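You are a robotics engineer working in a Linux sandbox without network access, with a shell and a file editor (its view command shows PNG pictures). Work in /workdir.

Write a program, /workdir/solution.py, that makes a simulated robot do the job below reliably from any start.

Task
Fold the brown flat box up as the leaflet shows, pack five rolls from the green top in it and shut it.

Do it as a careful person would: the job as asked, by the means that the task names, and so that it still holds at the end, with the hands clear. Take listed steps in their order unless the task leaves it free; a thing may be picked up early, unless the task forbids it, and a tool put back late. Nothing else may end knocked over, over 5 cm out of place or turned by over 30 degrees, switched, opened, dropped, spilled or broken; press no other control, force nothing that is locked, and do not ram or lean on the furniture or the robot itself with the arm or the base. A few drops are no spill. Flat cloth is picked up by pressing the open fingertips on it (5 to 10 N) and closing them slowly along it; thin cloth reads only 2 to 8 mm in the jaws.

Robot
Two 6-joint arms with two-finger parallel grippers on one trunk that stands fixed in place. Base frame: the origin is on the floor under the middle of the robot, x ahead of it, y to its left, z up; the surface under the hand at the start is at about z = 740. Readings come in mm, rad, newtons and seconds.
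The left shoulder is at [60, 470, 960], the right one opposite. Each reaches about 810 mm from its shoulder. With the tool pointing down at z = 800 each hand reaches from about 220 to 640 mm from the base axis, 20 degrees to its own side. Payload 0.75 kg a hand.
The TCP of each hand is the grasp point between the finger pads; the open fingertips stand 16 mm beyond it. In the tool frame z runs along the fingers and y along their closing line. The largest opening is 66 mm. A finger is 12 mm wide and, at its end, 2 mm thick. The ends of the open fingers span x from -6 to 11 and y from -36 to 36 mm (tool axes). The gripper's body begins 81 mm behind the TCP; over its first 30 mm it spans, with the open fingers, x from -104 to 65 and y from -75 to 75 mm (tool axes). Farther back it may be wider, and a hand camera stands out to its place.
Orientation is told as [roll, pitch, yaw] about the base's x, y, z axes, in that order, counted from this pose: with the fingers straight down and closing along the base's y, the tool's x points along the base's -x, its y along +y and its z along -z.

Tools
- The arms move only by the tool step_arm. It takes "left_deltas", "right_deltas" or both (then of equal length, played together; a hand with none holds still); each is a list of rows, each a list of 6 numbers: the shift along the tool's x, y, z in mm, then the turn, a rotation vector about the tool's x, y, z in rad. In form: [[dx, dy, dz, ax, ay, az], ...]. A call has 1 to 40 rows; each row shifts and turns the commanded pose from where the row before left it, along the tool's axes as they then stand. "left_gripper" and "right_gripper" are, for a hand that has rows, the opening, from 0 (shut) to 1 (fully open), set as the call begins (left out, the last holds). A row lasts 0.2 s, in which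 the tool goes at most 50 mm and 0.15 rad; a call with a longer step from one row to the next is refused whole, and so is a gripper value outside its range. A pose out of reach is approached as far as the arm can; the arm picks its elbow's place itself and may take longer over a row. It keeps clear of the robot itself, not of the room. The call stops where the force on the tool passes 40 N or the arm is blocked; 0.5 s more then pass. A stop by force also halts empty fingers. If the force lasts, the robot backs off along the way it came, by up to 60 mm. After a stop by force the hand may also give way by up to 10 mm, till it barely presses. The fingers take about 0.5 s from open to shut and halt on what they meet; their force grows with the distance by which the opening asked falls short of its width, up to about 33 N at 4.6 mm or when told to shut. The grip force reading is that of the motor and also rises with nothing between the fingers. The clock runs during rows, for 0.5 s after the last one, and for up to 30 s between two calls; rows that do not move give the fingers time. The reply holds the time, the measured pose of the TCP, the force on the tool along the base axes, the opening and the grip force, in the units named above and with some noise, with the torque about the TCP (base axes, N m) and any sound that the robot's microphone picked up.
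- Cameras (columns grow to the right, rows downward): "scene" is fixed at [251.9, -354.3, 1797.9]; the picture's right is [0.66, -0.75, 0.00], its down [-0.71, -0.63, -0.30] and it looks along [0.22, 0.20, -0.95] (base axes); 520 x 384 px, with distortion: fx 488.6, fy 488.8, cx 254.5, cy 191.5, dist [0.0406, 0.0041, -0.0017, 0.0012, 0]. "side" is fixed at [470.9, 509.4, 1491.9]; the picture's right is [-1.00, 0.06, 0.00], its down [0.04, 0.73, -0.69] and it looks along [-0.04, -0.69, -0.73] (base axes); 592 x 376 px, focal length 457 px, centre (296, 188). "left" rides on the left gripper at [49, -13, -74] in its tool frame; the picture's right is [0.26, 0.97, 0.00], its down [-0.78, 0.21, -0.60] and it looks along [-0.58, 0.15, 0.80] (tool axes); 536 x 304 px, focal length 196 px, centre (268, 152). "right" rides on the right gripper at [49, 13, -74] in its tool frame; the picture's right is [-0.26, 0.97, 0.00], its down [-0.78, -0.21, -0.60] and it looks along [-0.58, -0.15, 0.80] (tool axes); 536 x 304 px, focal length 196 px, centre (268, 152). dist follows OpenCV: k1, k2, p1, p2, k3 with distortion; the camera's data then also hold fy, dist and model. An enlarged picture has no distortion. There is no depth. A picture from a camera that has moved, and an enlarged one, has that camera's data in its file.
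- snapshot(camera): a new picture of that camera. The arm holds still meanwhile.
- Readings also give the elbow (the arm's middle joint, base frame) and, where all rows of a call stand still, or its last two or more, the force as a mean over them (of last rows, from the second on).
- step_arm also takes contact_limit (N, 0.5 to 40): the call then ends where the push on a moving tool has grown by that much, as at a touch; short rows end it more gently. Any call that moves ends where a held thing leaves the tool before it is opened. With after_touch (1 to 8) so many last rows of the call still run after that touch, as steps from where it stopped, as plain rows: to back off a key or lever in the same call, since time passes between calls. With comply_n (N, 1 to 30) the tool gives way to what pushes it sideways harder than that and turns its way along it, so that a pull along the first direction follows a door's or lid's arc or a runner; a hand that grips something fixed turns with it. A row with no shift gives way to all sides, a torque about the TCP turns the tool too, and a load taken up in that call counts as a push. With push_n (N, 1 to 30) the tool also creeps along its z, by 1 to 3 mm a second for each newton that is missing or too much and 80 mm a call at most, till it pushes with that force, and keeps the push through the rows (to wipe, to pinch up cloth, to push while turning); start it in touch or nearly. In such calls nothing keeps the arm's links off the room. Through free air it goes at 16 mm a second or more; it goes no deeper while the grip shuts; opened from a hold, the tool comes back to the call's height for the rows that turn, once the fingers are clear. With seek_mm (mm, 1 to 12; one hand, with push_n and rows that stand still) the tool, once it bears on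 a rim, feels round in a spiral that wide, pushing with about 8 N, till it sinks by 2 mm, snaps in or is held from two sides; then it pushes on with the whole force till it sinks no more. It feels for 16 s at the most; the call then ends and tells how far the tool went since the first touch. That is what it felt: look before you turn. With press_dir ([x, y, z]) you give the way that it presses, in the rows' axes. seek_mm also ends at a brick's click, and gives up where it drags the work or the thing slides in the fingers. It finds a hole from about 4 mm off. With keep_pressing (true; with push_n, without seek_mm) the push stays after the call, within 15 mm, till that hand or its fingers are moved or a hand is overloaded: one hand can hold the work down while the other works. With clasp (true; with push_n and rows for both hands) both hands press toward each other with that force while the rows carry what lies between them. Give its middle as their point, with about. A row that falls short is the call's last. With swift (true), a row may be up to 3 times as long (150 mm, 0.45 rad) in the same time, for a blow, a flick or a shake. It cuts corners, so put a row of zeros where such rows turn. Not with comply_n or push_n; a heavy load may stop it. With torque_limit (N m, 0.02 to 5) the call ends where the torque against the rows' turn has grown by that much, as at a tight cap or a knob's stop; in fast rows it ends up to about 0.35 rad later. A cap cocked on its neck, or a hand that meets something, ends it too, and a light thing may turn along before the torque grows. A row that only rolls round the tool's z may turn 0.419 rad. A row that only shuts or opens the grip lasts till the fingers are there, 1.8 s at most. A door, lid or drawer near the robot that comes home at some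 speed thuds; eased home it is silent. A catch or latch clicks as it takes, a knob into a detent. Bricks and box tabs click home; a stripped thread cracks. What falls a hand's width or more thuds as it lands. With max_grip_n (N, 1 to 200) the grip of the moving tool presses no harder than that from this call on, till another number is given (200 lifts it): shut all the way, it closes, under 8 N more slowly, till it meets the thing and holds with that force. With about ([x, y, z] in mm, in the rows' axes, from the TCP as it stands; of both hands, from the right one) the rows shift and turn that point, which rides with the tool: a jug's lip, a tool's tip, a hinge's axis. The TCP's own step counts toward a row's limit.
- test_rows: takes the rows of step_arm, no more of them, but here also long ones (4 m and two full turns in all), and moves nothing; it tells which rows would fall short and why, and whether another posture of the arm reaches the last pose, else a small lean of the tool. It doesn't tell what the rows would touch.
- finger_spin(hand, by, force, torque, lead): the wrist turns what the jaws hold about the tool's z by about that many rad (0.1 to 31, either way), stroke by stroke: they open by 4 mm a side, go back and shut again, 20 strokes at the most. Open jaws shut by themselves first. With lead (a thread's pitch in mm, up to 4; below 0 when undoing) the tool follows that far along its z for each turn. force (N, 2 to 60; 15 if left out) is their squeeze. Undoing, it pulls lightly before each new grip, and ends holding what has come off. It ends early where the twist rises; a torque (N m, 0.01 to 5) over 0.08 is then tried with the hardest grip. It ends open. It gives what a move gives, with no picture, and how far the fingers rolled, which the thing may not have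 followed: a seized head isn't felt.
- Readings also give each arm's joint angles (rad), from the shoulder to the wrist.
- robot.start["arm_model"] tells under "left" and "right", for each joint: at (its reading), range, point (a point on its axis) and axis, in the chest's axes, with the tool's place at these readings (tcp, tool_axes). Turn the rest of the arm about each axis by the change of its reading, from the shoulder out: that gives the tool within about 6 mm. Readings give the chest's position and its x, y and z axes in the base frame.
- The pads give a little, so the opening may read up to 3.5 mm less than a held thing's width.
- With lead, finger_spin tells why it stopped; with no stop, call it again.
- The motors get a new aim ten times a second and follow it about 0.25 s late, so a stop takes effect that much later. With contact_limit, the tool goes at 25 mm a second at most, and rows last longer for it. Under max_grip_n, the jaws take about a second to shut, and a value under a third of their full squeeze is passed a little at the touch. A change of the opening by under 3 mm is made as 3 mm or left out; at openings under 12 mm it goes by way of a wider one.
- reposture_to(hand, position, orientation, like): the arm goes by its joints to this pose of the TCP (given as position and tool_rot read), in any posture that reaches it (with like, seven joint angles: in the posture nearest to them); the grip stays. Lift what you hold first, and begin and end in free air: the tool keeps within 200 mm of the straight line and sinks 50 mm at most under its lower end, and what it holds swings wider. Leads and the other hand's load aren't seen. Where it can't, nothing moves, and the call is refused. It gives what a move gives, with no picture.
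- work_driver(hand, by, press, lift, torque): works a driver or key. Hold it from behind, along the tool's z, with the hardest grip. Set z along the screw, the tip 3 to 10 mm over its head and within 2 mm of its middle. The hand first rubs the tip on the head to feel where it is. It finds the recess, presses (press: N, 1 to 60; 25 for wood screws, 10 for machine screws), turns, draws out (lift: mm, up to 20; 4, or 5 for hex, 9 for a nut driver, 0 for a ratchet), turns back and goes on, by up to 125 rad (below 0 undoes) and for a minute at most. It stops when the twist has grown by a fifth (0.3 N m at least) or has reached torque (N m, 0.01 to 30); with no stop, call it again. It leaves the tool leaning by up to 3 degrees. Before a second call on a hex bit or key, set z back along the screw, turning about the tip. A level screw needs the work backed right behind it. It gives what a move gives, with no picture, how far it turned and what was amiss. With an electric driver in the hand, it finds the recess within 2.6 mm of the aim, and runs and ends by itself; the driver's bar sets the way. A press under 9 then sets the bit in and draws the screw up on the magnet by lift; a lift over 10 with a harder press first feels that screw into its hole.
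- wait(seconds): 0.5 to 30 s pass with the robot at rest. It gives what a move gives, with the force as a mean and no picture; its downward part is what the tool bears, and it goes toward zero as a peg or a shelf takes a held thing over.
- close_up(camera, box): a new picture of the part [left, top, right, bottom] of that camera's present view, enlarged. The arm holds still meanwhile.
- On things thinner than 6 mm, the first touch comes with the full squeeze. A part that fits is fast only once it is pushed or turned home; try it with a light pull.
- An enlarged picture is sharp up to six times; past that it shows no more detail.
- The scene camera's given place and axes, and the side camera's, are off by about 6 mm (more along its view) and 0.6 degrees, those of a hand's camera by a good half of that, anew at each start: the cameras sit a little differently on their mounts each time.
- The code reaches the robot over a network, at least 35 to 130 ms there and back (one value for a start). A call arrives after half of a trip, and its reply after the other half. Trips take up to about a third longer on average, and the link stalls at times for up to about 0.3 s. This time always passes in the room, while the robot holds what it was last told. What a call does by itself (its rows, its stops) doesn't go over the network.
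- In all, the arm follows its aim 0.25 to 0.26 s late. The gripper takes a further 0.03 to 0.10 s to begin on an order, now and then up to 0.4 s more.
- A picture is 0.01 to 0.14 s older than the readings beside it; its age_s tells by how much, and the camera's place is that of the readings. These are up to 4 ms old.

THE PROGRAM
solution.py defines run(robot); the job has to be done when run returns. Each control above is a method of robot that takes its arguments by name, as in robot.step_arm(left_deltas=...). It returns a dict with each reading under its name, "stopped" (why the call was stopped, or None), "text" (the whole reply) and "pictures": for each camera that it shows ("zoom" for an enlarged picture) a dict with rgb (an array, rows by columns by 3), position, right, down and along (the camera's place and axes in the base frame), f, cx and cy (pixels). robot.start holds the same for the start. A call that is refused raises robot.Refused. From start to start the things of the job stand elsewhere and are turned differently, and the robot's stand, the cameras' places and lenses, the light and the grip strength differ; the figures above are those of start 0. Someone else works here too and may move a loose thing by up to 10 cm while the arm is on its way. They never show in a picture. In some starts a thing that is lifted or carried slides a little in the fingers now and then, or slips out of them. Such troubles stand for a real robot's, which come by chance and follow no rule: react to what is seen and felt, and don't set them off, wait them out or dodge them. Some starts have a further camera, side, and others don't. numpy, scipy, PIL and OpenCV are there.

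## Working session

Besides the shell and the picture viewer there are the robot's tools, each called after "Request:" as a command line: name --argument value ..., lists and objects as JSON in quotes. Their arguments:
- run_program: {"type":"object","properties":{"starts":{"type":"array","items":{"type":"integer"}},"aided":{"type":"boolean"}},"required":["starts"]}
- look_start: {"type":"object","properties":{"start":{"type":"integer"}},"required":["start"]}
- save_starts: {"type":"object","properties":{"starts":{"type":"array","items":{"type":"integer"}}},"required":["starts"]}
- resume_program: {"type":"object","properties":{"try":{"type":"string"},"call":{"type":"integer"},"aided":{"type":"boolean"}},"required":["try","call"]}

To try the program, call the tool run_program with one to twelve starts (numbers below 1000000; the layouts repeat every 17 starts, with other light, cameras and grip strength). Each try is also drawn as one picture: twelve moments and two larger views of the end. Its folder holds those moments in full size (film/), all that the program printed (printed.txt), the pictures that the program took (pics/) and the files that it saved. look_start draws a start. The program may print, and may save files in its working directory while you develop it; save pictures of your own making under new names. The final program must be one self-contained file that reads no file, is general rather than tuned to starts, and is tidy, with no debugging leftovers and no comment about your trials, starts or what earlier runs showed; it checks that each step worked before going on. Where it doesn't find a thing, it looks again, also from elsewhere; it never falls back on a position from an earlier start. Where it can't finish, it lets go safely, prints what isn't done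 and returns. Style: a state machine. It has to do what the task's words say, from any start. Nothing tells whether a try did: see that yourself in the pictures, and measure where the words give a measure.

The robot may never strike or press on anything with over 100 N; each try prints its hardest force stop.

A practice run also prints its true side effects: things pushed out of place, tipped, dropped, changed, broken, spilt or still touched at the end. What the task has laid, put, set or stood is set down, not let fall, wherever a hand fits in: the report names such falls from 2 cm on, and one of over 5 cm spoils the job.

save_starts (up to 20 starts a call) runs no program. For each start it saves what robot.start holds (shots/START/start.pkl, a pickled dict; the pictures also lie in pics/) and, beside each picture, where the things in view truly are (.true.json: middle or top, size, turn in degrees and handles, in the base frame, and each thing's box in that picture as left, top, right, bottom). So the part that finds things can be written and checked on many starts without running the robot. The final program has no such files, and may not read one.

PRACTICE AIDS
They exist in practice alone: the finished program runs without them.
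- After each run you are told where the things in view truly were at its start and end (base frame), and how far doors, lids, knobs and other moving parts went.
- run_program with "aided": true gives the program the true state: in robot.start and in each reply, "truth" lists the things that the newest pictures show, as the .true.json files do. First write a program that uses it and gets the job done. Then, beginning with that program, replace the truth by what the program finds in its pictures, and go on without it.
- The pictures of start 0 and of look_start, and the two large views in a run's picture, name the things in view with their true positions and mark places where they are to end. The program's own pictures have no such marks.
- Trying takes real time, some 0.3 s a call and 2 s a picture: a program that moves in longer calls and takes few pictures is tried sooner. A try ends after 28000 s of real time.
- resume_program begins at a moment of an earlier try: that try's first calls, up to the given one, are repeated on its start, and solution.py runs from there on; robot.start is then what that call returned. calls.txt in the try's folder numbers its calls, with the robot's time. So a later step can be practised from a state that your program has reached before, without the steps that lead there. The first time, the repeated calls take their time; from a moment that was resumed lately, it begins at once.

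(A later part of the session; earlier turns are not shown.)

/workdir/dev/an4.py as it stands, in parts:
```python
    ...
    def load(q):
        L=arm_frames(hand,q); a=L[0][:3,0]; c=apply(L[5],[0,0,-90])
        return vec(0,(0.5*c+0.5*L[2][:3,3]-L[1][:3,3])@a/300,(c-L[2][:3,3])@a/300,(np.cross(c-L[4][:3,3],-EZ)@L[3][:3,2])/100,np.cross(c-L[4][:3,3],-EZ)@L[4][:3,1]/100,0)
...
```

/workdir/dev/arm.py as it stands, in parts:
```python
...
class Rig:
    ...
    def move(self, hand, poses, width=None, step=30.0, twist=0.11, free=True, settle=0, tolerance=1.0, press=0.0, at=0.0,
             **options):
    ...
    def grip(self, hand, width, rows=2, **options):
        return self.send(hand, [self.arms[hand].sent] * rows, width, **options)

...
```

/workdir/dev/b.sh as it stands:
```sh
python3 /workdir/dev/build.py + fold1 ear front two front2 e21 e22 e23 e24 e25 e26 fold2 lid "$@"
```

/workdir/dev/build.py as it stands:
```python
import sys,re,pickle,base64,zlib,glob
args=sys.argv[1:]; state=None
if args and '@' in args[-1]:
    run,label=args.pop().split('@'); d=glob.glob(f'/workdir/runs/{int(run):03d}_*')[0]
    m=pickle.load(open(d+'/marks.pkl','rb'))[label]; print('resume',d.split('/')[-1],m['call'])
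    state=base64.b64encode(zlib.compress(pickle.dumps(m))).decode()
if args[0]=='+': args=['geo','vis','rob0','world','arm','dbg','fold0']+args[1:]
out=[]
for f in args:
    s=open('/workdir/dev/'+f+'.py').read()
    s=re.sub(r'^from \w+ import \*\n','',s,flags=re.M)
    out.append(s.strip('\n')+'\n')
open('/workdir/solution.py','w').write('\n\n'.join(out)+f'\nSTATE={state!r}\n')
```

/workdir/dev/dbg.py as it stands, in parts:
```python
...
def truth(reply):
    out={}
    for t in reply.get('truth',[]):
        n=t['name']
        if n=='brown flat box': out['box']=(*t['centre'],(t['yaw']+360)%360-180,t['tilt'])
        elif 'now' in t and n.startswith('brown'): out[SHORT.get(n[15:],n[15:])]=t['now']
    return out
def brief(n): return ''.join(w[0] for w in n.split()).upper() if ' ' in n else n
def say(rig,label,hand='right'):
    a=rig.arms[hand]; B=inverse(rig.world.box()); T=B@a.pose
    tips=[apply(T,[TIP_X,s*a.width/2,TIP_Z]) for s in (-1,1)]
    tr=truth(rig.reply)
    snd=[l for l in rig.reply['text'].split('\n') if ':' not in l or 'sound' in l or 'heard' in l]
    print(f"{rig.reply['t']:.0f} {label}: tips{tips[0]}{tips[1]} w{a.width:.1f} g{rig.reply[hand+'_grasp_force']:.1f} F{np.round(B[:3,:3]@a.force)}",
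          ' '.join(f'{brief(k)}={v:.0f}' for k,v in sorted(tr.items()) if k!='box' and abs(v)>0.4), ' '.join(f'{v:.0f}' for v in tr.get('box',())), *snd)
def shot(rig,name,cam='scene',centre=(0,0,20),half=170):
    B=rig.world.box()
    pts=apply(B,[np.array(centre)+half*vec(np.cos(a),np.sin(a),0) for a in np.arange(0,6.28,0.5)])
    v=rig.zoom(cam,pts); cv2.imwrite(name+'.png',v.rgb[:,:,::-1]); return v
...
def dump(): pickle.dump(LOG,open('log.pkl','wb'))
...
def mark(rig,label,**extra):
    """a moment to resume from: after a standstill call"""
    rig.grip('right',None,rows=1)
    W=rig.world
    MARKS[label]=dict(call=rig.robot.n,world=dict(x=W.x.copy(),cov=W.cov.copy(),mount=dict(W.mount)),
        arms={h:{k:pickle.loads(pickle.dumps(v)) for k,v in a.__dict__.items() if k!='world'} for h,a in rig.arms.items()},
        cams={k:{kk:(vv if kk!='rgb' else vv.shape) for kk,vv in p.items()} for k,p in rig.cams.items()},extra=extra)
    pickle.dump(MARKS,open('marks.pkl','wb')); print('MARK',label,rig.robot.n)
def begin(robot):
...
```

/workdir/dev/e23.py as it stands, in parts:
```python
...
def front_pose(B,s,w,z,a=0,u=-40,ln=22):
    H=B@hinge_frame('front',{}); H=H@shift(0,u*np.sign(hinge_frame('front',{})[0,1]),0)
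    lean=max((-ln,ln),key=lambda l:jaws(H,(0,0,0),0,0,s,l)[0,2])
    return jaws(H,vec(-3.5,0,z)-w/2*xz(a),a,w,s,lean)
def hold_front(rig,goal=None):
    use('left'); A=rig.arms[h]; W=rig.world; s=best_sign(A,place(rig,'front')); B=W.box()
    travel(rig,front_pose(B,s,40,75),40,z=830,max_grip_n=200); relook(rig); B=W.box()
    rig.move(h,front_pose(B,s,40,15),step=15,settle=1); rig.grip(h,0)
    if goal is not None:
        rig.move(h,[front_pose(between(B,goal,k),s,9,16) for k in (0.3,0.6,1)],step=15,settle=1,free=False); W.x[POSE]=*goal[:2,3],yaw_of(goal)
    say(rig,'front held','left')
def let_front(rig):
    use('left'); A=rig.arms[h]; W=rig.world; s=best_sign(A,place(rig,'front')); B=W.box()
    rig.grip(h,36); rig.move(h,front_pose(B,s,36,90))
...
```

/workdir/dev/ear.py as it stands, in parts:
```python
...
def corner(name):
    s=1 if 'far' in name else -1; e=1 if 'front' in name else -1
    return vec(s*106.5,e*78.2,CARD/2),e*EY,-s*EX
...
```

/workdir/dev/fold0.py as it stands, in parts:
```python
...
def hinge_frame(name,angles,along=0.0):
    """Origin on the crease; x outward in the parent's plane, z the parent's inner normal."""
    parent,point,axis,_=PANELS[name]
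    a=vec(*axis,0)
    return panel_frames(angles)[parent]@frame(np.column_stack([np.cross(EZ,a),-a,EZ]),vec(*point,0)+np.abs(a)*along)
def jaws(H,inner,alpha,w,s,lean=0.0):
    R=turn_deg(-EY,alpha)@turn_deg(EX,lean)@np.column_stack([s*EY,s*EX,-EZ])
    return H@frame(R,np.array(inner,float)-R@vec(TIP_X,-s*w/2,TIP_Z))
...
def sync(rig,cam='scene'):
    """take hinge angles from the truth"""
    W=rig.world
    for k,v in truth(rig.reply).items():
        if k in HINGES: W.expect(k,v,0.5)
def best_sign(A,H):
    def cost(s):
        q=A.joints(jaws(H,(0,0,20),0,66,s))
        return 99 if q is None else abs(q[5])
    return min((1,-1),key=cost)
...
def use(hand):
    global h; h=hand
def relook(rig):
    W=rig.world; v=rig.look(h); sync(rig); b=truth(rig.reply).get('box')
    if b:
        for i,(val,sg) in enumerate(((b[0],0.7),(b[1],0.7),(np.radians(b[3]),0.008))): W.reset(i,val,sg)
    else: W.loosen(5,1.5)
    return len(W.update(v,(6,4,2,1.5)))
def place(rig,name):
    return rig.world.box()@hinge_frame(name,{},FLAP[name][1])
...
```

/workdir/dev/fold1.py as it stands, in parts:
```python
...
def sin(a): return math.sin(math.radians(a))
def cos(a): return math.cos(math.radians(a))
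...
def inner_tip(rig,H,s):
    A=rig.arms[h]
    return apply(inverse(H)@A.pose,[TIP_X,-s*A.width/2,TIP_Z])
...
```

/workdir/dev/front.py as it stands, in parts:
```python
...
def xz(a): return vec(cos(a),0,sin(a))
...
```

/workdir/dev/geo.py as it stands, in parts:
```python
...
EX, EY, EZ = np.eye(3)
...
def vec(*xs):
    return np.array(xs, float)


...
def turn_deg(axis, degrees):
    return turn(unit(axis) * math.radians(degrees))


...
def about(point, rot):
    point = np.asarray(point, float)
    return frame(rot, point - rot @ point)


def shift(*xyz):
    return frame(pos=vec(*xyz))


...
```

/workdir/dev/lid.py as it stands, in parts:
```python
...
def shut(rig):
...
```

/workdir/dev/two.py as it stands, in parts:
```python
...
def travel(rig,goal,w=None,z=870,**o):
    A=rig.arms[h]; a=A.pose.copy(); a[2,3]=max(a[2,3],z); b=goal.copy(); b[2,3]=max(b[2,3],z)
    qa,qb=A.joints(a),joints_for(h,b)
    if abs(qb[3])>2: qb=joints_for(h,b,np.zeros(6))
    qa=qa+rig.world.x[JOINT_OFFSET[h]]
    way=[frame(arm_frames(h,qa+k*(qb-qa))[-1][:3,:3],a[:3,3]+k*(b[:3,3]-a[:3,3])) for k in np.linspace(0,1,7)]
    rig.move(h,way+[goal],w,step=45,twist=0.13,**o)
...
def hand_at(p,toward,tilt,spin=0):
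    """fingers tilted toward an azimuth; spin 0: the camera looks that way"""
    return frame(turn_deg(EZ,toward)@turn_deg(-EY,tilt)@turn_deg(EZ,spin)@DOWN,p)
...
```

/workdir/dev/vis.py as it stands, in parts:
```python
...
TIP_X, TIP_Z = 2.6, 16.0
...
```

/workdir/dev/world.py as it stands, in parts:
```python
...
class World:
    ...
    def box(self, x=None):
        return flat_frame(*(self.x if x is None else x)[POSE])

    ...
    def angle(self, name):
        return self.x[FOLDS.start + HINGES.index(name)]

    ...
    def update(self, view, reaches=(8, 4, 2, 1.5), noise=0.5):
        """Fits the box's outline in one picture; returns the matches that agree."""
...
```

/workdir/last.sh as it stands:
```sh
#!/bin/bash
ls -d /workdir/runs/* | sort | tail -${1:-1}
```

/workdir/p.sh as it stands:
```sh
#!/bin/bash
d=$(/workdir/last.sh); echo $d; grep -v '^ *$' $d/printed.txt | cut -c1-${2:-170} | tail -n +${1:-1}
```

View /workdir/runs/052_start2/film.png

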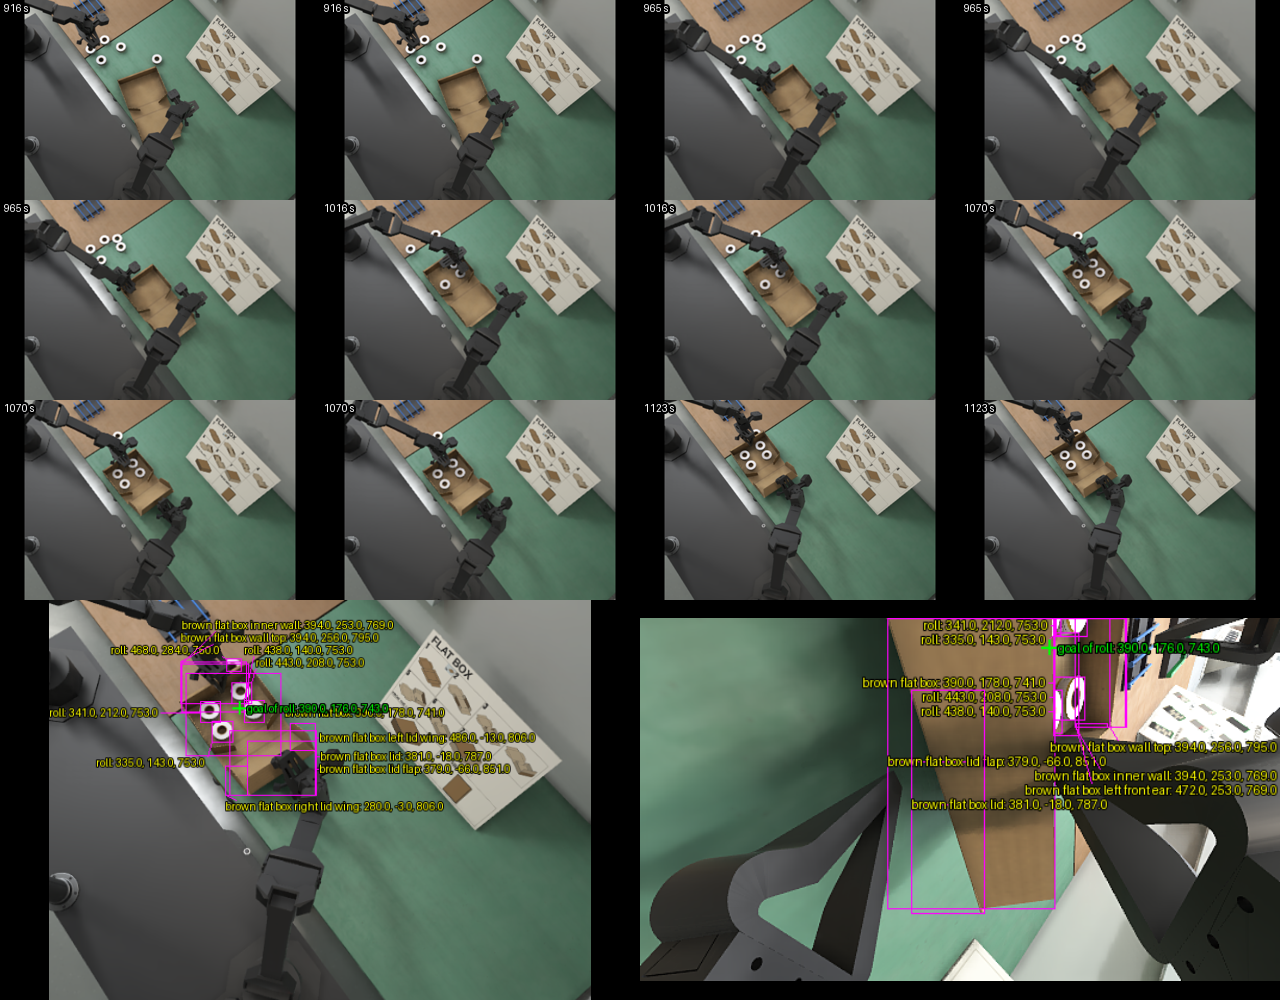

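```bash
cd /workdir/runs; for r in 033 034 035 036 037 038; do echo "== $r"; grep -hE "^(near|down|push|l35|l68|off|under|on |\(20|\(94)" $r*/printed.txt | cut -c1-170 | head -11; done | head -50; cat /workdir/shots/2/pics/000_scene.true.json | python3 -c "
import json,sys
d=json.load(sys.stdin)
for t in d['things']:
    if 'back' in t['name'] or t['name'].endswith('lid') or 'flap' in t['name']: print(t)
print([k for k in d])"
```

```text
== 033
near front=0 rim=0 inner=-0 NS=80 FS=74 FFE=66: in 63,44.7 out 117,7 a-35 w65.7 g0 F-7,-7 th=0.5 box 387 -105 0
down front=0 rim=0 inner=-0 NS=80 FS=74 FFE=66: in 62,36.5 out 116,-1 a-35 w65.7 g0 F10,10 th=0.5 box 387 -105 0
push front=0 rim=0 inner=-0 NS=80 FS=74 FFE=66: in 55,36.6 out 110,-1 a-34 w66.1 g0 F19,13 th=0.5 box 387 -106 0
off front=-0 rim=4 inner=0 NS=80 FS=74 NFE=70: in 69,49.9 out 122,12 a-35 w65.7 g0 F-3,4 th=-0.0 box 388 -107 -1
under g1 front=-0 rim=4 inner=0 NS=80 FS=74 FFE=66: in 58,42.4 out 112,5 a-35 w65.7 g0 F-6,-8 th=-0.0 box 388 -107 -1
(20, 45) front=-0 rim=4 inner=0 NS=80 FS=74 FFE=66: in 22,110.4 out 76,72 a-35 w65.7 g0 F2,-8 th=-0.0 box 388 -108 -1
off front=-0 rim=4 inner=0 NS=80 FS=74 FFE=66: in 32,129.2 out 86,92 a-35 w65.7 g0 F-11,-4 th=-0.0 box 388 -108 -1
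(94, 40, 17, -25) [-13.6   0.   66.7] front=-0 rim=3 inner=-1 NS=80 NFE=70 FFE=66: in -11,67.1 out 35,46 a-24 w49.8 g0 F-1,-5 th=-0.0 box 385 -104 1
(94, 70, 26, -22) [-27.4   0.   63.2] front=-0 rim=3 inner=-1 NS=80 NFE=70 FFE=66: in -25,65.2 out 30,43 a-22 w59.7 g0 F-3,-6 th=-0.0 box 385 -104 1
== 034
near front=0 rim=0 inner=-0 NS=80 NFE=70 FFE=66: in 55,26.0 out 117,4 a-20 w65.7 g0 F-1,2 th=0.5 box 387 -105 0
down front=0 rim=0 inner=-0 NS=80 NFE=70 FFE=66: in 54,21.2 out 117,-1 a-20 w66.1 g0 F8,9 th=0.5 box 387 -105 0
push front=0 rim=0 inner=-0 NS=80 NFE=70 FFE=66: in 47,20.3 out 109,-1 a-19 w66.1 g1 F17,9 th=0.5 box 387 -105 0
l35 front=8 rim=7 inner=7 NS=80 NFE=70 FFE=66: in 40,40.0 out 104,25 a-13 w66.1 g1 F22,2 th=7.7 box 387 -106 -1
l68 front=2 rim=45 inner=15 NS=80 NFE=70 FFE=66: in 12,48.7 out 78,48 a-0 w66.1 g1 F23,4 th=1.6 box 388 -108 -1
off front=-0 rim=19 inner=2 NS=80 FS=74 NFE=70: in 74,51.2 out 127,13 a-35 w65.7 g0 F-3,4 th=-0.0 box 388 -108 -1
under g21 front=-0 rim=19 inner=2 NS=80 NFE=70 FFE=66: in 43,40.1 out 97,2 a-35 w65.7 g0 F9,4 th=-0.0 box 388 -108 -1
on front=11 rim=31 inner=6 NS=80 NFE=70 FFE=66: in 24,71.9 out 78,34 a-35 w66.1 g0 F4,-8 th=10.8 box 388 -108 -1
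(20, 42, 14) front=13 rim=34 inner=7 NS=80 NFE=70 FFE=66: in 10,62.8 out 64,25 a-34 w66.1 g1 F16,3 th=13.1 box 388 -108 -1
(94, 36, 14) front=91 rim=26 inner=4 NS=73 NFE=97 FFE=98: in -63,103.3 out -8,66 a-35 w66.1 g0 F17,4 th=90.9 box 388 -108 -1
off front=43 rim=20 inner=3 NS=73 NFE=72 FFE=67: in 12,82.8 out 65,45 a-35 w65.7 g0 F-11,-5 th=43.1 box 388 -109 -1
== 035
(94, 40, 17, -25) [-13.6   0.   66.7] front=95 rim=25 inner=3 NS=72 NFE=105 FFE=105: in -11,67.6 out 34,47 a-25 w49.4 g0 F12,6 th=94.8 box 388 -109 -1
(94, 70, 26, -22) [-27.4   0.   63.2] front=101 rim=38 inner=7 NS=70 NFE=133 FFE=127: in -24,64.2 out 32,42 a-22 w60.0 g0 F6,8 th=101.0 box 388 -109 -1
== 036
== 037
== 038
{'name': 'brown flat box back wall', 'centre': [433.0, -357.0, 741.0], 'moves': 'turns', 'axis': [-1.0, 0.02, 0.0], 'pivot': [434.0, -330.0, 741.0], 'now': -0.0, 'shut_open': [90.0, 0.0], 'box': [267, 213, 341, 275]}
{'name': 'brown flat box right back ear', 'centre': [300.0, -354.0, 741.0], 'handles': [[304.0, -376.0, 741.0]], 'moves': 'turns', 'axis': [-1.0, 0.02, 0.0], 'pivot': [300.0, -324.0, 741.0], 'now': 0.0, 'shut_open': [90.0, 0.0], 'box': [250, 259, 278, 286]}
['time_s', 'things']
```

```bash
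cd /workdir/dev; cat > e27.py <<'E'
from lid import *
def sweep_ear(rig,name,end=168,r=45):
    use('right'); W=rig.world; A=rig.arms[h]; th=W.angle(name); O,X,Y=corner(name); B=W.box()
    way=lambda g:cos(g)*X+sin(g)*Y
    def pose(t,z=38,off=0):
        p=O+r*way(t)+(11+off)*way(t-90); return B@hand_at((p[0],p[1],z+TIP_Z),90,0)@shift(-TIP_X,0,0)
    travel(rig,pose(th,70,12),0,z=830,max_grip_n=200); relook(rig); B=W.box()
    rig.move(h,pose(th,off=10),step=15,settle=1); say(rig,'down')
    for ts in ((th,80,95,110),(125,140),(150,160),(end,),(end+6,)):
        rig.move(h,[pose(t) for t in ts],step=8,free=False); say(rig,f't{ts[-1]}')
    rig.move(h,[pose(t) for t in (150,130,110,90,70)]+[pose(70,80)],step=15,free=False); say(rig,'up'); sync(rig)
def run(robot):
  try:
    rig=begin(robot); W=rig.world
    hold_front(rig)
    for n in ('near back ear','far back ear'): sweep_ear(rig,n)
    let_front(rig)
    shot(rig,'ears')
    mark(rig,'ears')
  finally:
    dump(); print(' '*2600)
E
./b.sh e27 "51@wings"
```

```text
resume 051_start2 657
```

Request:
resume_program --try "051_start2" --call 657 --aided true

```text
start 2: the program crashed; ended at 959 s after 11 calls; force stops 0; side effects: band box front is still touched; band box inner is still touched; band box right back ear is still touched; picture: runs/053_start2/film.png
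truly, at the start (base frame, mm): brown flat box middle [435.0, -249.0, 741.0], turned 179.0 degrees; roll middle [347.0, 76.0, 750.0], turned -33.0 degrees; brown flat box inside top [435.0, -250.0, 743.0], turned 179.0 degrees; roll middle [310.0, -24.0, 750.0], turned -65.0 degrees; roll middle [440.0, -20.0, 750.0], turned 10.0 degrees; roll middle [447.0, 82.0, 750.0], turned 29.0 degrees; roll middle [556.0, 22.0, 750.0], turned 82.0 degrees; brown flat box right side middle [302.0, -246.0, 741.0], turned to 0.0 degrees (shut 90.0, open 0.0); brown flat box front wall middle [437.0, -140.0, 741.0], turned to -0.0 degrees (shut 90.0, open 0.0); brown flat box back wall middle [433.0, -357.0, 741.0], turned to -0.0 degrees (shut 90.0, open 0.0); brown flat box right front ear middle [304.0, -139.0, 741.0], turned to -0.0 degrees (shut 90.0, open 0.0); brown flat box wall top middle [438.0, -111.0, 741.0], turned to -0.0 degrees (shut 90.0, open 0.0); brown flat box right back ear middle [300.0, -354.0, 741.0], turned to 0.0 degrees (shut 90.0, open 0.0); brown flat box inner wall middle [438.0, -81.0, 741.0], turned to -0.0 degrees (shut 90.0, open 0.0); brown flat box left side middle [568.0, -251.0, 741.0], turned to 0.0 degrees (shut 90.0, open 0.0); brown flat box left front ear middle [570.0, -144.0, 741.0], turned to -0.0 degrees (shut 90.0, open 0.0)
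truly, at the end (base frame, mm): brown flat box middle [404.0, -81.0, 742.0], turned -180.0 degrees; roll middle [301.0, 292.0, 750.0], turned -16.0 degrees; brown flat box inside top [404.0, -83.0, 744.0], turned -180.0 degrees; roll middle [395.0, 292.0, 750.0], turned 46.0 degrees; roll middle [310.0, 202.0, 750.0], turned -48.0 degrees; roll middle [442.0, 201.0, 750.0], turned 27.0 degrees; roll middle [556.0, 22.0, 750.0], turned 82.0 degrees; brown flat box right back ear middle [325.0, -150.0, 769.0], turned to 108.5 degrees (shut 90.0, open 0.0); brown flat box front wall middle [404.0, 1.0, 769.0], turned to 89.6 degrees (shut 90.0, open 0.0); brown flat box inner wall middle [404.0, -6.0, 770.0], turned to 98.4 degrees (shut 90.0, open 0.0); brown flat box wall top middle [404.0, -3.0, 796.0], turned to 82.1 degrees (shut 90.0, open 0.0); brown flat box back wall middle [404.0, -189.0, 742.0], turned to -0.0 degrees (shut 90.0, open 0.0); brown flat box right side middle [297.0, -81.0, 769.0], turned to 88.8 degrees (shut 90.0, open 0.0); brown flat box left back ear middle [484.0, -170.0, 769.0], turned to 67.4 degrees (shut 90.0, open 0.0); brown flat box right lid wing middle [303.0, -296.0, 762.0], turned to 93.7 degrees (shut 90.0, open 0.0); brown flat box lid middle [404.0, -292.0, 742.0], turned to 0.0 degrees (shut 90.0, open 0.0)
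truly, parts that move: brown flat box right side turns from 90 (shut) to 0 (open) degrees: 0 at the start, 0 to 88.8 on the way, 88.8 at the end; brown flat box front wall turns from 90 (shut) to 0 (open) degrees: -0 at the start, -0 to 89.6 on the way, 89.6 at the end; brown flat box back wall turns from 90 (shut) to 0 (open) degrees: -0 at the start, -0.1 to -0 on the way, -0 at the end; brown flat box right front ear turns from 90 (shut) to 0 (open) degrees: -0 at the start, -0 to -0 on the way, -0 at the end; brown flat box wall top turns from 90 (shut) to 0 (open) degrees: -0 at the start, -0 to 82.2 on the way, 82.1 at the end; brown flat box right back ear turns from 90 (shut) to 0 (open) degrees: 0 at the start, 0 to 108.5 on the way, 108.5 at the end; brown flat box inner wall turns from 90 (shut) to 0 (open) degrees: -0 at the start, -0 to 98.4 on the way, 98.4 at the end; brown flat box left side turns from 90 (shut) to 0 (open) degrees: 0 at the start, 0 to 0 on the way, 0 at the end
                                                                                                                                                                                                                                                                                                                                                                                                                                                                                                                                                                                                                                                                                                                                                                                                                                                                                                                                                                                                                                                                                                                                                                                                                                                                                                                                                                                                                
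Traceback (most recent call last):
  File "solution.py", line 1469, in run
    for n in ('near back ear','far back ear'): sweep_ear(rig,n)
                                               ~~~~~~~~~^^^^^^^
  File "solution.py", line 1463, in sweep_ear
    rig.move(h,[pose(t) for t in ts],step=8,free=False); say(rig,f't{ts[-1]}')
    ~~~~~~~~^^^^^^^^^^^^^^^^^^^^^^^^^^^^^^^^^^^^^^^^^^^
  File "solution.py", line 655, in move
    self.send(hand, arm.commands(poses, step, twist, press, at), width, **options)
    ~~~~~~~~~^^^^^^^^^^^^^^^^^^^^^^^^^^^^^^^^^^^^^^^^^^^^^^^^^^^^^^^^^^^^^^^^^^^^^
  File "solution.py", line 741, in send_logged
    r=_send(self,hand,commanded,width,**o); a=self.arms[hand]
  File "solution.py", line 642, in send
    raise RuntimeError(short[0])
RuntimeError: right hand out of reach, approached as far as the arm can: row 1 (row 1: the arm would meet the other arm; short by 6.0 mm and 0.0 rad)
```

```bash
cd /workdir; ./p.sh 1 220
```

```text
/workdir/runs/053_start2
952 front held: tips[-42.5  75.1  12.3][-42.5  83.5  12.3] w8.4 g32.6 F[  7. -16.  -0.] FBE=68 FFE=90 FW=87 front=90 inner=98 NS=89 rim=82 tuck=63 403 -82 742 0 0
956 down: tips[ -72.6 -115.8   35.8][ -72.6 -115.8   35.8] w0.0 g25.1 F[ 5.  7. -5.] FBE=68 front=90 inner=98 NBE=66 NS=89 NW=94 rim=82 404 -81 742 0 0
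958 t110: tips[-58.5 -73.7  38. ][-58.5 -73.7  38. ] w0.0 g25.7 F[ -8. -11.   3.] FBE=67 front=90 inner=98 NBE=108 NS=89 NW=94 rim=82 404 -81 742 0 0
Traceback (most recent call last):
  File "solution.py", line 1469, in run
    for n in ('near back ear','far back ear'): sweep_ear(rig,n)
                                               ~~~~~~~~~^^^^^^^
  File "solution.py", line 1463, in sweep_ear
    rig.move(h,[pose(t) for t in ts],step=8,free=False); say(rig,f't{ts[-1]}')
    ~~~~~~~~^^^^^^^^^^^^^^^^^^^^^^^^^^^^^^^^^^^^^^^^^^^
  File "solution.py", line 655, in move
    self.send(hand, arm.commands(poses, step, twist, press, at), width, **options)
    ~~~~~~~~~^^^^^^^^^^^^^^^^^^^^^^^^^^^^^^^^^^^^^^^^^^^^^^^^^^^^^^^^^^^^^^^^^^^^^
  File "solution.py", line 741, in send_logged
    r=_send(self,hand,commanded,width,**o); a=self.arms[hand]
  File "solution.py", line 642, in send
    raise RuntimeError(short[0])
RuntimeError: right hand out of reach, approached as far as the arm can: row 1 (row 1: the arm would meet the other arm; short by 6.0 mm and 0.0 rad)
```

```bash
cd /workdir/dev; sed -i 's/return B@hand_at((p\[0\],p\[1\],z+TIP_Z),90,0)@shift(-TIP_X,0,0)/return B@hand_at((p[0],p[1],z),90,20)@shift(-TIP_X,0,-TIP_Z)/' e27.py; ./b.sh e27 "51@wings"
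```

```text
resume 051_start2 657
```

Request:
resume_program --try "051_start2" --call 657 --aided true

```text
start 2: the program ran to its end; ended at 983 s after 29 calls; force stops 0; side effects: none; picture: runs/054_start2/film.png
truly, at the start (base frame, mm): brown flat box middle [435.0, -249.0, 741.0], turned 179.0 degrees; roll middle [347.0, 76.0, 750.0], turned -33.0 degrees; brown flat box inside top [435.0, -250.0, 743.0], turned 179.0 degrees; roll middle [310.0, -24.0, 750.0], turned -65.0 degrees; roll middle [440.0, -20.0, 750.0], turned 10.0 degrees; roll middle [447.0, 82.0, 750.0], turned 29.0 degrees; roll middle [556.0, 22.0, 750.0], turned 82.0 degrees; brown flat box right side middle [302.0, -246.0, 741.0], turned to 0.0 degrees (shut 90.0, open 0.0); brown flat box front wall middle [437.0, -140.0, 741.0], turned to -0.0 degrees (shut 90.0, open 0.0); brown flat box back wall middle [433.0, -357.0, 741.0], turned to -0.0 degrees (shut 90.0, open 0.0); brown flat box right front ear middle [304.0, -139.0, 741.0], turned to -0.0 degrees (shut 90.0, open 0.0); brown flat box wall top middle [438.0, -111.0, 741.0], turned to -0.0 degrees (shut 90.0, open 0.0); brown flat box right back ear middle [300.0, -354.0, 741.0], turned to 0.0 degrees (shut 90.0, open 0.0); brown flat box inner wall middle [438.0, -81.0, 741.0], turned to -0.0 degrees (shut 90.0, open 0.0); brown flat box left side middle [568.0, -251.0, 741.0], turned to 0.0 degrees (shut 90.0, open 0.0); brown flat box left front ear middle [570.0, -144.0, 741.0], turned to -0.0 degrees (shut 90.0, open 0.0)
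truly, at the end (base frame, mm): brown flat box middle [406.0, -80.0, 742.0], turned -179.0 degrees; roll middle [301.0, 292.0, 750.0], turned -16.0 degrees; brown flat box inside top [406.0, -82.0, 743.0], turned -179.0 degrees; roll middle [395.0, 292.0, 750.0], turned 46.0 degrees; roll middle [310.0, 202.0, 750.0], turned -48.0 degrees; roll middle [442.0, 201.0, 750.0], turned 27.0 degrees; roll middle [556.0, 22.0, 750.0], turned 82.0 degrees; brown flat box wall top middle [405.0, -2.0, 795.0], turned to 81.7 degrees (shut 90.0, open 0.0); brown flat box left back ear middle [485.0, -159.0, 769.0], turned to 88.0 degrees (shut 90.0, open 0.0); brown flat box right front ear middle [327.0, -3.0, 769.0], turned to 89.6 degrees (shut 90.0, open 0.0); brown flat box inner wall middle [405.0, -5.0, 769.0], turned to 97.5 degrees (shut 90.0, open 0.0); brown flat box front wall middle [405.0, 2.0, 768.0], turned to 89.5 degrees (shut 90.0, open 0.0); brown flat box back wall middle [407.0, -188.0, 742.0], turned to -0.1 degrees (shut 90.0, open 0.0); brown flat box right side middle [299.0, -81.0, 768.0], turned to 88.8 degrees (shut 90.0, open 0.0); brown flat box left side middle [513.0, -79.0, 768.0], turned to 88.8 degrees (shut 90.0, open 0.0); brown flat box left lid wing middle [511.0, -294.0, 762.0], turned to 86.7 degrees (shut 90.0, open 0.0)
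truly, parts that move: brown flat box right side turns from 90 (shut) to 0 (open) degrees: 0 at the start, 0 to 88.8 on the way, 88.8 at the end; brown flat box front wall turns from 90 (shut) to 0 (open) degrees: -0 at the start, -0 to 89.6 on the way, 89.5 at the end; brown flat box back wall turns from 90 (shut) to 0 (open) degrees: -0 at the start, -0.6 to 0.2 on the way, -0.1 at the end; brown flat box right front ear turns from 90 (shut) to 0 (open) degrees: -0 at the start, -0 to 89.6 on the way, 89.6 at the end; brown flat box wall top turns from 90 (shut) to 0 (open) degrees: -0 at the start, -0 to 82.2 on the way, 81.7 at the end; brown flat box right back ear turns from 90 (shut) to 0 (open) degrees: 0 at the start, 0 to 163 on the way, 84.8 at the end; brown flat box inner wall turns from 90 (shut) to 0 (open) degrees: -0 at the start, -0 to 98.4 on the way, 97.5 at the end; brown flat box left side turns from 90 (shut) to 0 (open) degrees: 0 at the start, 0 to 88.8 on the way, 88.8 at the end
```

```bash
cd /workdir; ./p.sh 1 220 | grep -v '^  '
```

```text
/workdir/runs/054_start2
952 front held: tips[-42.5  75.1  12.3][-42.5  83.5  12.3] w8.4 g32.6 F[  7. -16.  -0.] FBE=68 FFE=90 FW=87 front=90 inner=98 NS=89 rim=82 tuck=63 403 -82 742 0 0
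956 down: tips[ -72.7 -115.6   36.2][ -72.7 -115.6   36.2] w0.0 g25.1 F[ 5.  4. -6.] FBE=68 front=90 inner=98 NBE=66 NS=89 NW=94 rim=82 404 -81 742 0 0
958 t110: tips[-57.7 -75.2  38.1][-57.7 -75.2  38.1] w0.0 g25.3 F[-8. -9.  2.] FBE=67 front=90 inner=98 NBE=100 NS=89 NW=94 rim=82 404 -81 742 0 0
960 t140: tips[-64.8 -52.3  37.5][-64.8 -52.3  37.5] w0.0 g24.9 F[-6. -9.  4.] FBE=67 FS=89 front=90 inner=98 NBE=129 NS=89 NW=94 rim=82 404 -81 742 0 0
961 t160: tips[-77.4 -42.3  35.5][-77.4 -42.3  35.5] w0.0 g25.3 F[ 7.  6. -1.] FBE=67 FS=89 front=90 inner=98 NBE=149 NS=89 NW=94 rim=82 404 -81 742 0 0
962 t168: tips[-82.8 -38.7  36.2][-82.8 -38.7  36.2] w0.0 g25.8 F[ 7.  7. -7.] FBE=67 FS=89 front=90 inner=98 NBE=157 NS=89 NW=94 rim=82 403 -81 742 0 0
962 t174: tips[-87.4 -36.9  36.9][-87.4 -36.9  36.9] w0.0 g25.6 F[10.  9. -6.] FBE=67 FS=89 front=90 inner=98 NBE=163 NS=89 NW=94 rim=82 403 -81 742 0 0
966 up: tips[ -64.4 -105.    79.4][ -64.4 -105.    79.4] w0.0 g25.7 F[-3. -2. -8.] FBE=67 front=90 inner=98 NBE=85 NS=89 NW=94 rim=82 404 -81 743 0 0
970 down: tips[  74.3 -113.8   38.8][  74.3 -113.8   38.8] w0.0 g25.5 F[14.  6. -4.] FBE=67 FS=89 FW=87 front=90 inner=98 NFE=90 NS=89 rim=82 404 -81 744 0 0
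972 t110: tips[ 62.4 -75.1  38. ][ 62.4 -75.1  38. ] w0.0 g24.9 F[-13.  -8.   2.] back=-1 FBE=104 FS=89 front=90 inner=98 NBE=85 NFE=90 NS=89 rim=82 404 -81 744 0 0
974 t140: tips[ 70.8 -51.5  37.8][ 70.8 -51.5  37.8] w0.0 g25.6 F[-12. -10.   3.] back=-1 FBE=136 FS=89 front=90 inner=98 NBE=85 NFE=90 NS=89 rim=82 405 -81 745 0 0
975 t160: tips[ 82.  -40.6  37.2][ 82.  -40.6  37.2] w0.0 g25.8 F[-13.  -9.   2.] back=-0 FBE=155 FS=89 front=90 inner=98 NBE=85 NFE=90 NS=89 rim=82 406 -81 745 1 0
976 t168: tips[ 87.1 -37.4  37. ][ 87.1 -37.4  37. ] w0.0 g26.0 F[-15.  -9.   3.] back=-0 FBE=162 FS=89 front=90 inner=98 NBE=85 NFE=90 NS=89 rim=82 406 -80 745 1 0
976 t174: tips[ 91.3 -36.1  36.9][ 91.3 -36.1  36.9] w0.0 g25.6 F[-14.  -9.   2.] back=-0 FBE=168 FS=89 front=90 inner=98 NBE=85 NFE=90 NS=89 rim=82 406 -80 745 1 0
980 up: tips[  70.1 -105.4   81.6][  70.1 -105.4   81.6] w0.0 g25.8 F[-2. -2. -7.] FBE=88 FS=89 FW=87 front=90 inner=98 NFE=90 NS=89 rim=82 406 -81 745 1 1
MARK ears 686
```

```bash
cd /workdir/dev; sed -n '1,/^def run/p' e27.py | head -n -1 > e28.py; cat > e27.py <<'E'
from e28 import *
def run(robot):
  try:
    rig=begin(robot); W=rig.world
    shut(rig)
  finally:
    dump(); print(' '*2600)
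E
sed -i 's/ lid "/ lid e28 "/' b.sh; ./b.sh e27 "54@ears"
```

```text
resume 054_start2 686
```

Request:
resume_program --try "054_start2" --call 686 --aided true

```text
start 2: the program ran to its end; ended at 1054 s after 49 calls; force stops 1, the hardest at 40 N; side effects: none; picture: runs/055_start2/film.png
truly, at the start (base frame, mm): brown flat box middle [435.0, -249.0, 741.0], turned 179.0 degrees; roll middle [347.0, 76.0, 750.0], turned -33.0 degrees; brown flat box inside top [435.0, -250.0, 743.0], turned 179.0 degrees; roll middle [310.0, -24.0, 750.0], turned -65.0 degrees; roll middle [440.0, -20.0, 750.0], turned 10.0 degrees; roll middle [447.0, 82.0, 750.0], turned 29.0 degrees; roll middle [556.0, 22.0, 750.0], turned 82.0 degrees; brown flat box right side middle [302.0, -246.0, 741.0], turned to 0.0 degrees (shut 90.0, open 0.0); brown flat box front wall middle [437.0, -140.0, 741.0], turned to -0.0 degrees (shut 90.0, open 0.0); brown flat box back wall middle [433.0, -357.0, 741.0], turned to -0.0 degrees (shut 90.0, open 0.0); brown flat box right front ear middle [304.0, -139.0, 741.0], turned to -0.0 degrees (shut 90.0, open 0.0); brown flat box wall top middle [438.0, -111.0, 741.0], turned to -0.0 degrees (shut 90.0, open 0.0); brown flat box right back ear middle [300.0, -354.0, 741.0], turned to 0.0 degrees (shut 90.0, open 0.0); brown flat box inner wall middle [438.0, -81.0, 741.0], turned to -0.0 degrees (shut 90.0, open 0.0); brown flat box left side middle [568.0, -251.0, 741.0], turned to 0.0 degrees (shut 90.0, open 0.0); brown flat box left front ear middle [570.0, -144.0, 741.0], turned to -0.0 degrees (shut 90.0, open 0.0)
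truly, at the end (base frame, mm): brown flat box middle [407.0, 101.0, 748.0], turned 179.0 degrees; roll middle [301.0, 292.0, 750.0], turned -16.0 degrees; brown flat box inside top [407.0, 99.0, 749.0], turned 179.0 degrees; roll middle [395.0, 292.0, 750.0], turned 46.0 degrees; roll middle [310.0, 212.0, 750.0], turned -53.0 degrees; roll middle [442.0, 209.0, 750.0], turned 25.0 degrees; roll middle [556.0, 22.0, 750.0], turned 82.0 degrees; brown flat box lid flap middle [401.0, -183.0, 820.0], turned to 63.3 degrees (shut 90.0, open 0.0); brown flat box lid middle [402.0, -104.0, 779.0], turned to -6.1 degrees (shut 90.0, open 0.0); brown flat box wall top middle [408.0, 175.0, 808.0], turned to 82.7 degrees (shut 90.0, open 0.0); brown flat box left back ear middle [483.0, 18.0, 769.0], turned to 87.8 degrees (shut 90.0, open 0.0); brown flat box inner wall middle [408.0, 173.0, 782.0], turned to 96.5 degrees (shut 90.0, open 0.0); brown flat box left side middle [514.0, 97.0, 775.0], turned to 88.9 degrees (shut 90.0, open 0.0); brown flat box back wall middle [404.0, -5.0, 751.0], turned to 25.1 degrees (shut 90.0, open 0.0); brown flat box front wall middle [408.0, 180.0, 781.0], turned to 89.5 degrees (shut 90.0, open 0.0); brown flat box right back ear middle [327.0, 20.0, 769.0], turned to 84.6 degrees (shut 90.0, open 0.0)
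truly, parts that move: brown flat box right side turns from 90 (shut) to 0 (open) degrees: 0 at the start, 0 to 88.9 on the way, 88.9 at the end; brown flat box front wall turns from 90 (shut) to 0 (open) degrees: -0 at the start, -0 to 90.4 on the way, 89.5 at the end; brown flat box back wall turns from 90 (shut) to 0 (open) degrees: -0 at the start, -1.6 to 36.2 on the way, 25.1 at the end; brown flat box right front ear turns from 90 (shut) to 0 (open) degrees: -0 at the start, -0 to 89.9 on the way, 89.6 at the end; brown flat box wall top turns from 90 (shut) to 0 (open) degrees: -0 at the start, -0 to 83.5 on the way, 82.7 at the end; brown flat box right back ear turns from 90 (shut) to 0 (open) degrees: 0 at the start, 0 to 163 on the way, 84.6 at the end; brown flat box inner wall turns from 90 (shut) to 0 (open) degrees: -0 at the start, -0 to 98.8 on the way, 96.5 at the end; brown flat box left side turns from 90 (shut) to 0 (open) degrees: 0 at the start, 0 to 89 on the way, 88.9 at the end
```

```bash
cd /workdir; ./p.sh 1 220 | grep -v '^  '
```

```text
/workdir/runs/055_start2
991 tilted: tips[-0.6 79.2 14.6][-0.6 87.  11.6] w8.4 g33.4 F[ 11. -16.   0.] back=-2 FBE=88 FFE=90 FS=89 FW=87 front=90 inner=98 lid=-0 rim=82 404 -74 770 0 20
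under FW=87 lid=-9 tuck=54 [405. -73. 768.   0.  19.] R [189.5  50.3] [1.6 4. ] 
lifted FW=87 lid=-2 NW=94 tuck=54 [405. -73. 768.   0.  19.] R [159.9  98.9] [ 0.6 -6.8] 
level FW=87 lid=11 NW=94 tuck=51 [405. -82. 746.   1.   3.] R [-162.9   11.5] [-1.  -1.5] 
(52, 11) FW=87 lid=12 NW=94 tuck=51 [405. -81. 745.   1.   3.] R [101.4 157.7] [ 3.2 -7.4] 
(72, 13) FW=87 lid=11 NW=94 tuck=51 [405. -81. 744.   1.   2.] R [ 31.7 183. ] [ 4.1 -2. ] 
(90, 16) FW=87 lid=-18 NW=94 tuck=50 [409. -75. 741.   1.   0.] R [-24.3 185.6] [20.8 12.4] 
STOPPED stopped in row 4 (right hand): the force on the tool passed its limit at 40 N (the readings are from after the stop); the commanded pose is now the measured one
(90, 36) FW=87 lid=-16 NW=94 tuck=46 [421. -63. 742.   1.   0.] R [-36.1 185.8] [-0.7  4.3] 
left off FW=87 lid=-2 NW=94 tuck=49 [419.  -4. 747.   1.   4.] R [-220.1   92.7] [-1.9  0. ] 
(50, 100) back=36 FW=87 lid=-4 NW=94 tuck=59 [411.  81. 741.  -2.   0.] R [-74.1 116.6] [4.2 3.9] 
(61, 62) FW=87 lid=-6 NW=94 tuck=61 [411.  86. 743.  -2.   1.] R [-52.   82.8] [3.9 3.4] 
(66, 48) back=28 FW=87 lid=-6 NW=94 tuck=61 [411.  87. 743.  -2.   1.] R [-43.1  72.6] [4.9 4.4] 
MARK low 713
guide back=28 FW=87 lid=-6 NW=94 tuck=61 [411.  87. 742.  -2.   1.] R [-194.3   74.1] [4.  4.8] 
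t76 [87.7 81. ] L[94.1 69.4] back=28 FW=87 lid=-6 NW=94 tuck=61 [411.  87. 742.  -2.   1.] R [-175.7   68.1] [3.2 4.7] 
t90 [78.4 75.5] L[88.4 60. ] back=28 FW=87 lid=-6 NW=94 tuck=61 [411.  87. 742.  -2.   0.] R [-170.    58.7] [2.1 3.8] 
t104 [68.1 72.3] L[75.7 61.2] back=28 FW=87 lid=-6 NW=94 tuck=61 [411.  87. 742.  -1.   0.] R [-157.3   59.9] [1.6 3.7] 
l71 back=27 FW=87 lid=-6 NW=94 tuck=62 [410.  91. 741.  -1.   0.] R [-47.6  72.6] [4.9 3.3] 
l76 back=26 FW=87 lid=-6 NW=94 tuck=63 [409.  94. 743.  -1.   1.] R [-48.4  66.1] [3.5 2.7] 
l80 back=26 FW=87 lid=-6 NW=94 tuck=64 [408.  96. 743.  -1.   1.] R [-50.   64.2] [ 1.3 -6.4] 
left off back=26 FW=87 lid=-6 NW=94 tuck=63 [408.  96. 742.  -1.   1.] R [-224.5  103.4] [ 0.8 -5.3] 
l85 back=25 FW=87 lid=-6 NW=94 tuck=64 [407.  99. 745.  -1.   2.] R [-46.6  52. ] [1.9 4.7] 
l90 back=25 FW=87 lid=-6 NW=94 tuck=64 [407. 101. 748.  -1.   4.] R [-44.   43.9] [1.  5.4] 
l91 back=25 FW=87 lid=-6 NW=94 tuck=64 [407. 101. 748.  -1.   5.] R [-43.2  42.2] [-3.4 11.3] 
off back=25 lid=-6 tuck=63 [407. 101. 748.  -1.   5.] R [  0.1 107.3] [-4.7 -6.2] 
end back=25 lid=-6 tuck=63 [407. 101. 748.  -1.   5.] R [  1.5 108.2] [-2.1 -5. ] 
```

View /workdir/runs/055_start2/film.png

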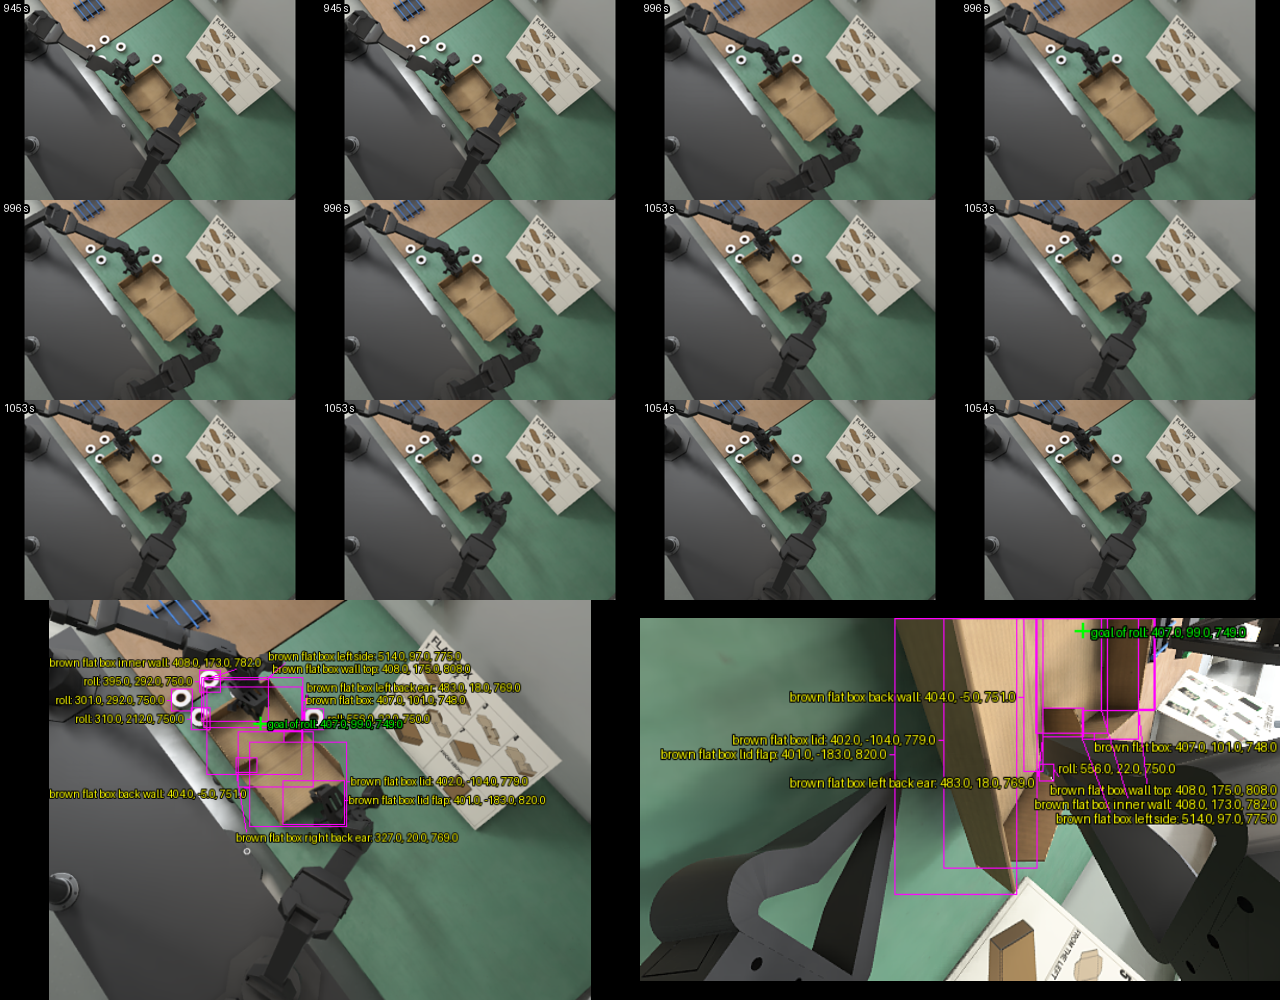

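```bash
cd /workdir/dev; cat > e27.py <<'E'
from e28 import *
def both(rig,name):
    shot(rig,name+'a'); t=truth(rig.seen); shot(rig,name+'b','side',(0,-60,70),150); t.update(truth(rig.seen))
    print('   ',name,' '.join(f'{brief(k)}={v:.0f}' for k,v in sorted(t.items()) if k!='box' and ('back' in k or 'wing' in k or k in('lid','tuck'))),np.round(t.get('box',0)))
def run(robot):
  try:
    rig=begin(robot); W=rig.world; R=rig.arms['right']; Lf=rig.arms['left']
    use('left'); sl=best_sign(Lf,place(rig,'front')); B=W.box()
    fp=lambda B,w,z:front_pose(B,sl,w,z,0,0,0)
    travel(rig,fp(B,30,75),30,z=830,max_grip_n=200); relook(rig); B=W.box()
    use('right'); H=B@hinge_frame('back',{}); s=best_sign(R,H)
    def paddle(g,l,at=134,w=66,a=-45):
        tip=52.8*xz(g)+153.8*xz(g+l)+1.35*xz(g+l-90)-(153.8-at)*xz(max(g+l,114.7+a))
        return jaws(H,tip+3.1*xz(a)*np.clip((160-g-l)/50,0,1),a,w,s)
    travel(rig,jaws(H,(250,0,60),-45,20,s),20,z=850,max_grip_n=200)
    use('left'); rig.move(h,fp(B,30,12),step=15,settle=1); rig.grip(h,0)
    def tilted(k): return B@about(vec(0,83,0),turn_deg(-EX,k))
    rig.move(h,[fp(tilted(k),9,12) for k in (5,10,15,21)],free=False,twist=0.06); say(rig,'tilted','left')
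    use('right')
    T=lambda l:print(l,'R',inner_tip(rig,H,s)[::2],H[:3,:3].T[::2]@R.force,rig.reply.get('heard',''))
    rig.move(h,paddle(20,0,w=20),step=20); T('under'); both(rig,'u')
    rig.move(h,[paddle(g,l,w=20) for g,l in ((26,3),(32,6))],step=12,free=False); T('lifted')
    use('left'); rig.move(h,[fp(tilted(k),9,12) for k in (15,10,5,0)],free=False,twist=0.06,press=3); T('level'); use('right')
    for path,w in ((((42,9),(52,11)),40),(((62,12),(72,13)),66),(((78,14),),66),(((82,14),),66),(((86,14),),66),(((90,16),),66)):
        rig.move(h,[paddle(g,l,w=w) for g,l in path],w,step=14,free=False); T(f'{path[-1]}'); both(rig,f'g{path[-1][0]}')
        if path[-1][0]==72: mark(rig,'g72')
  finally:
    dump(); print(' '*2600)
E
./b.sh e27 "54@ears"
```

```text
resume 054_start2 686
```

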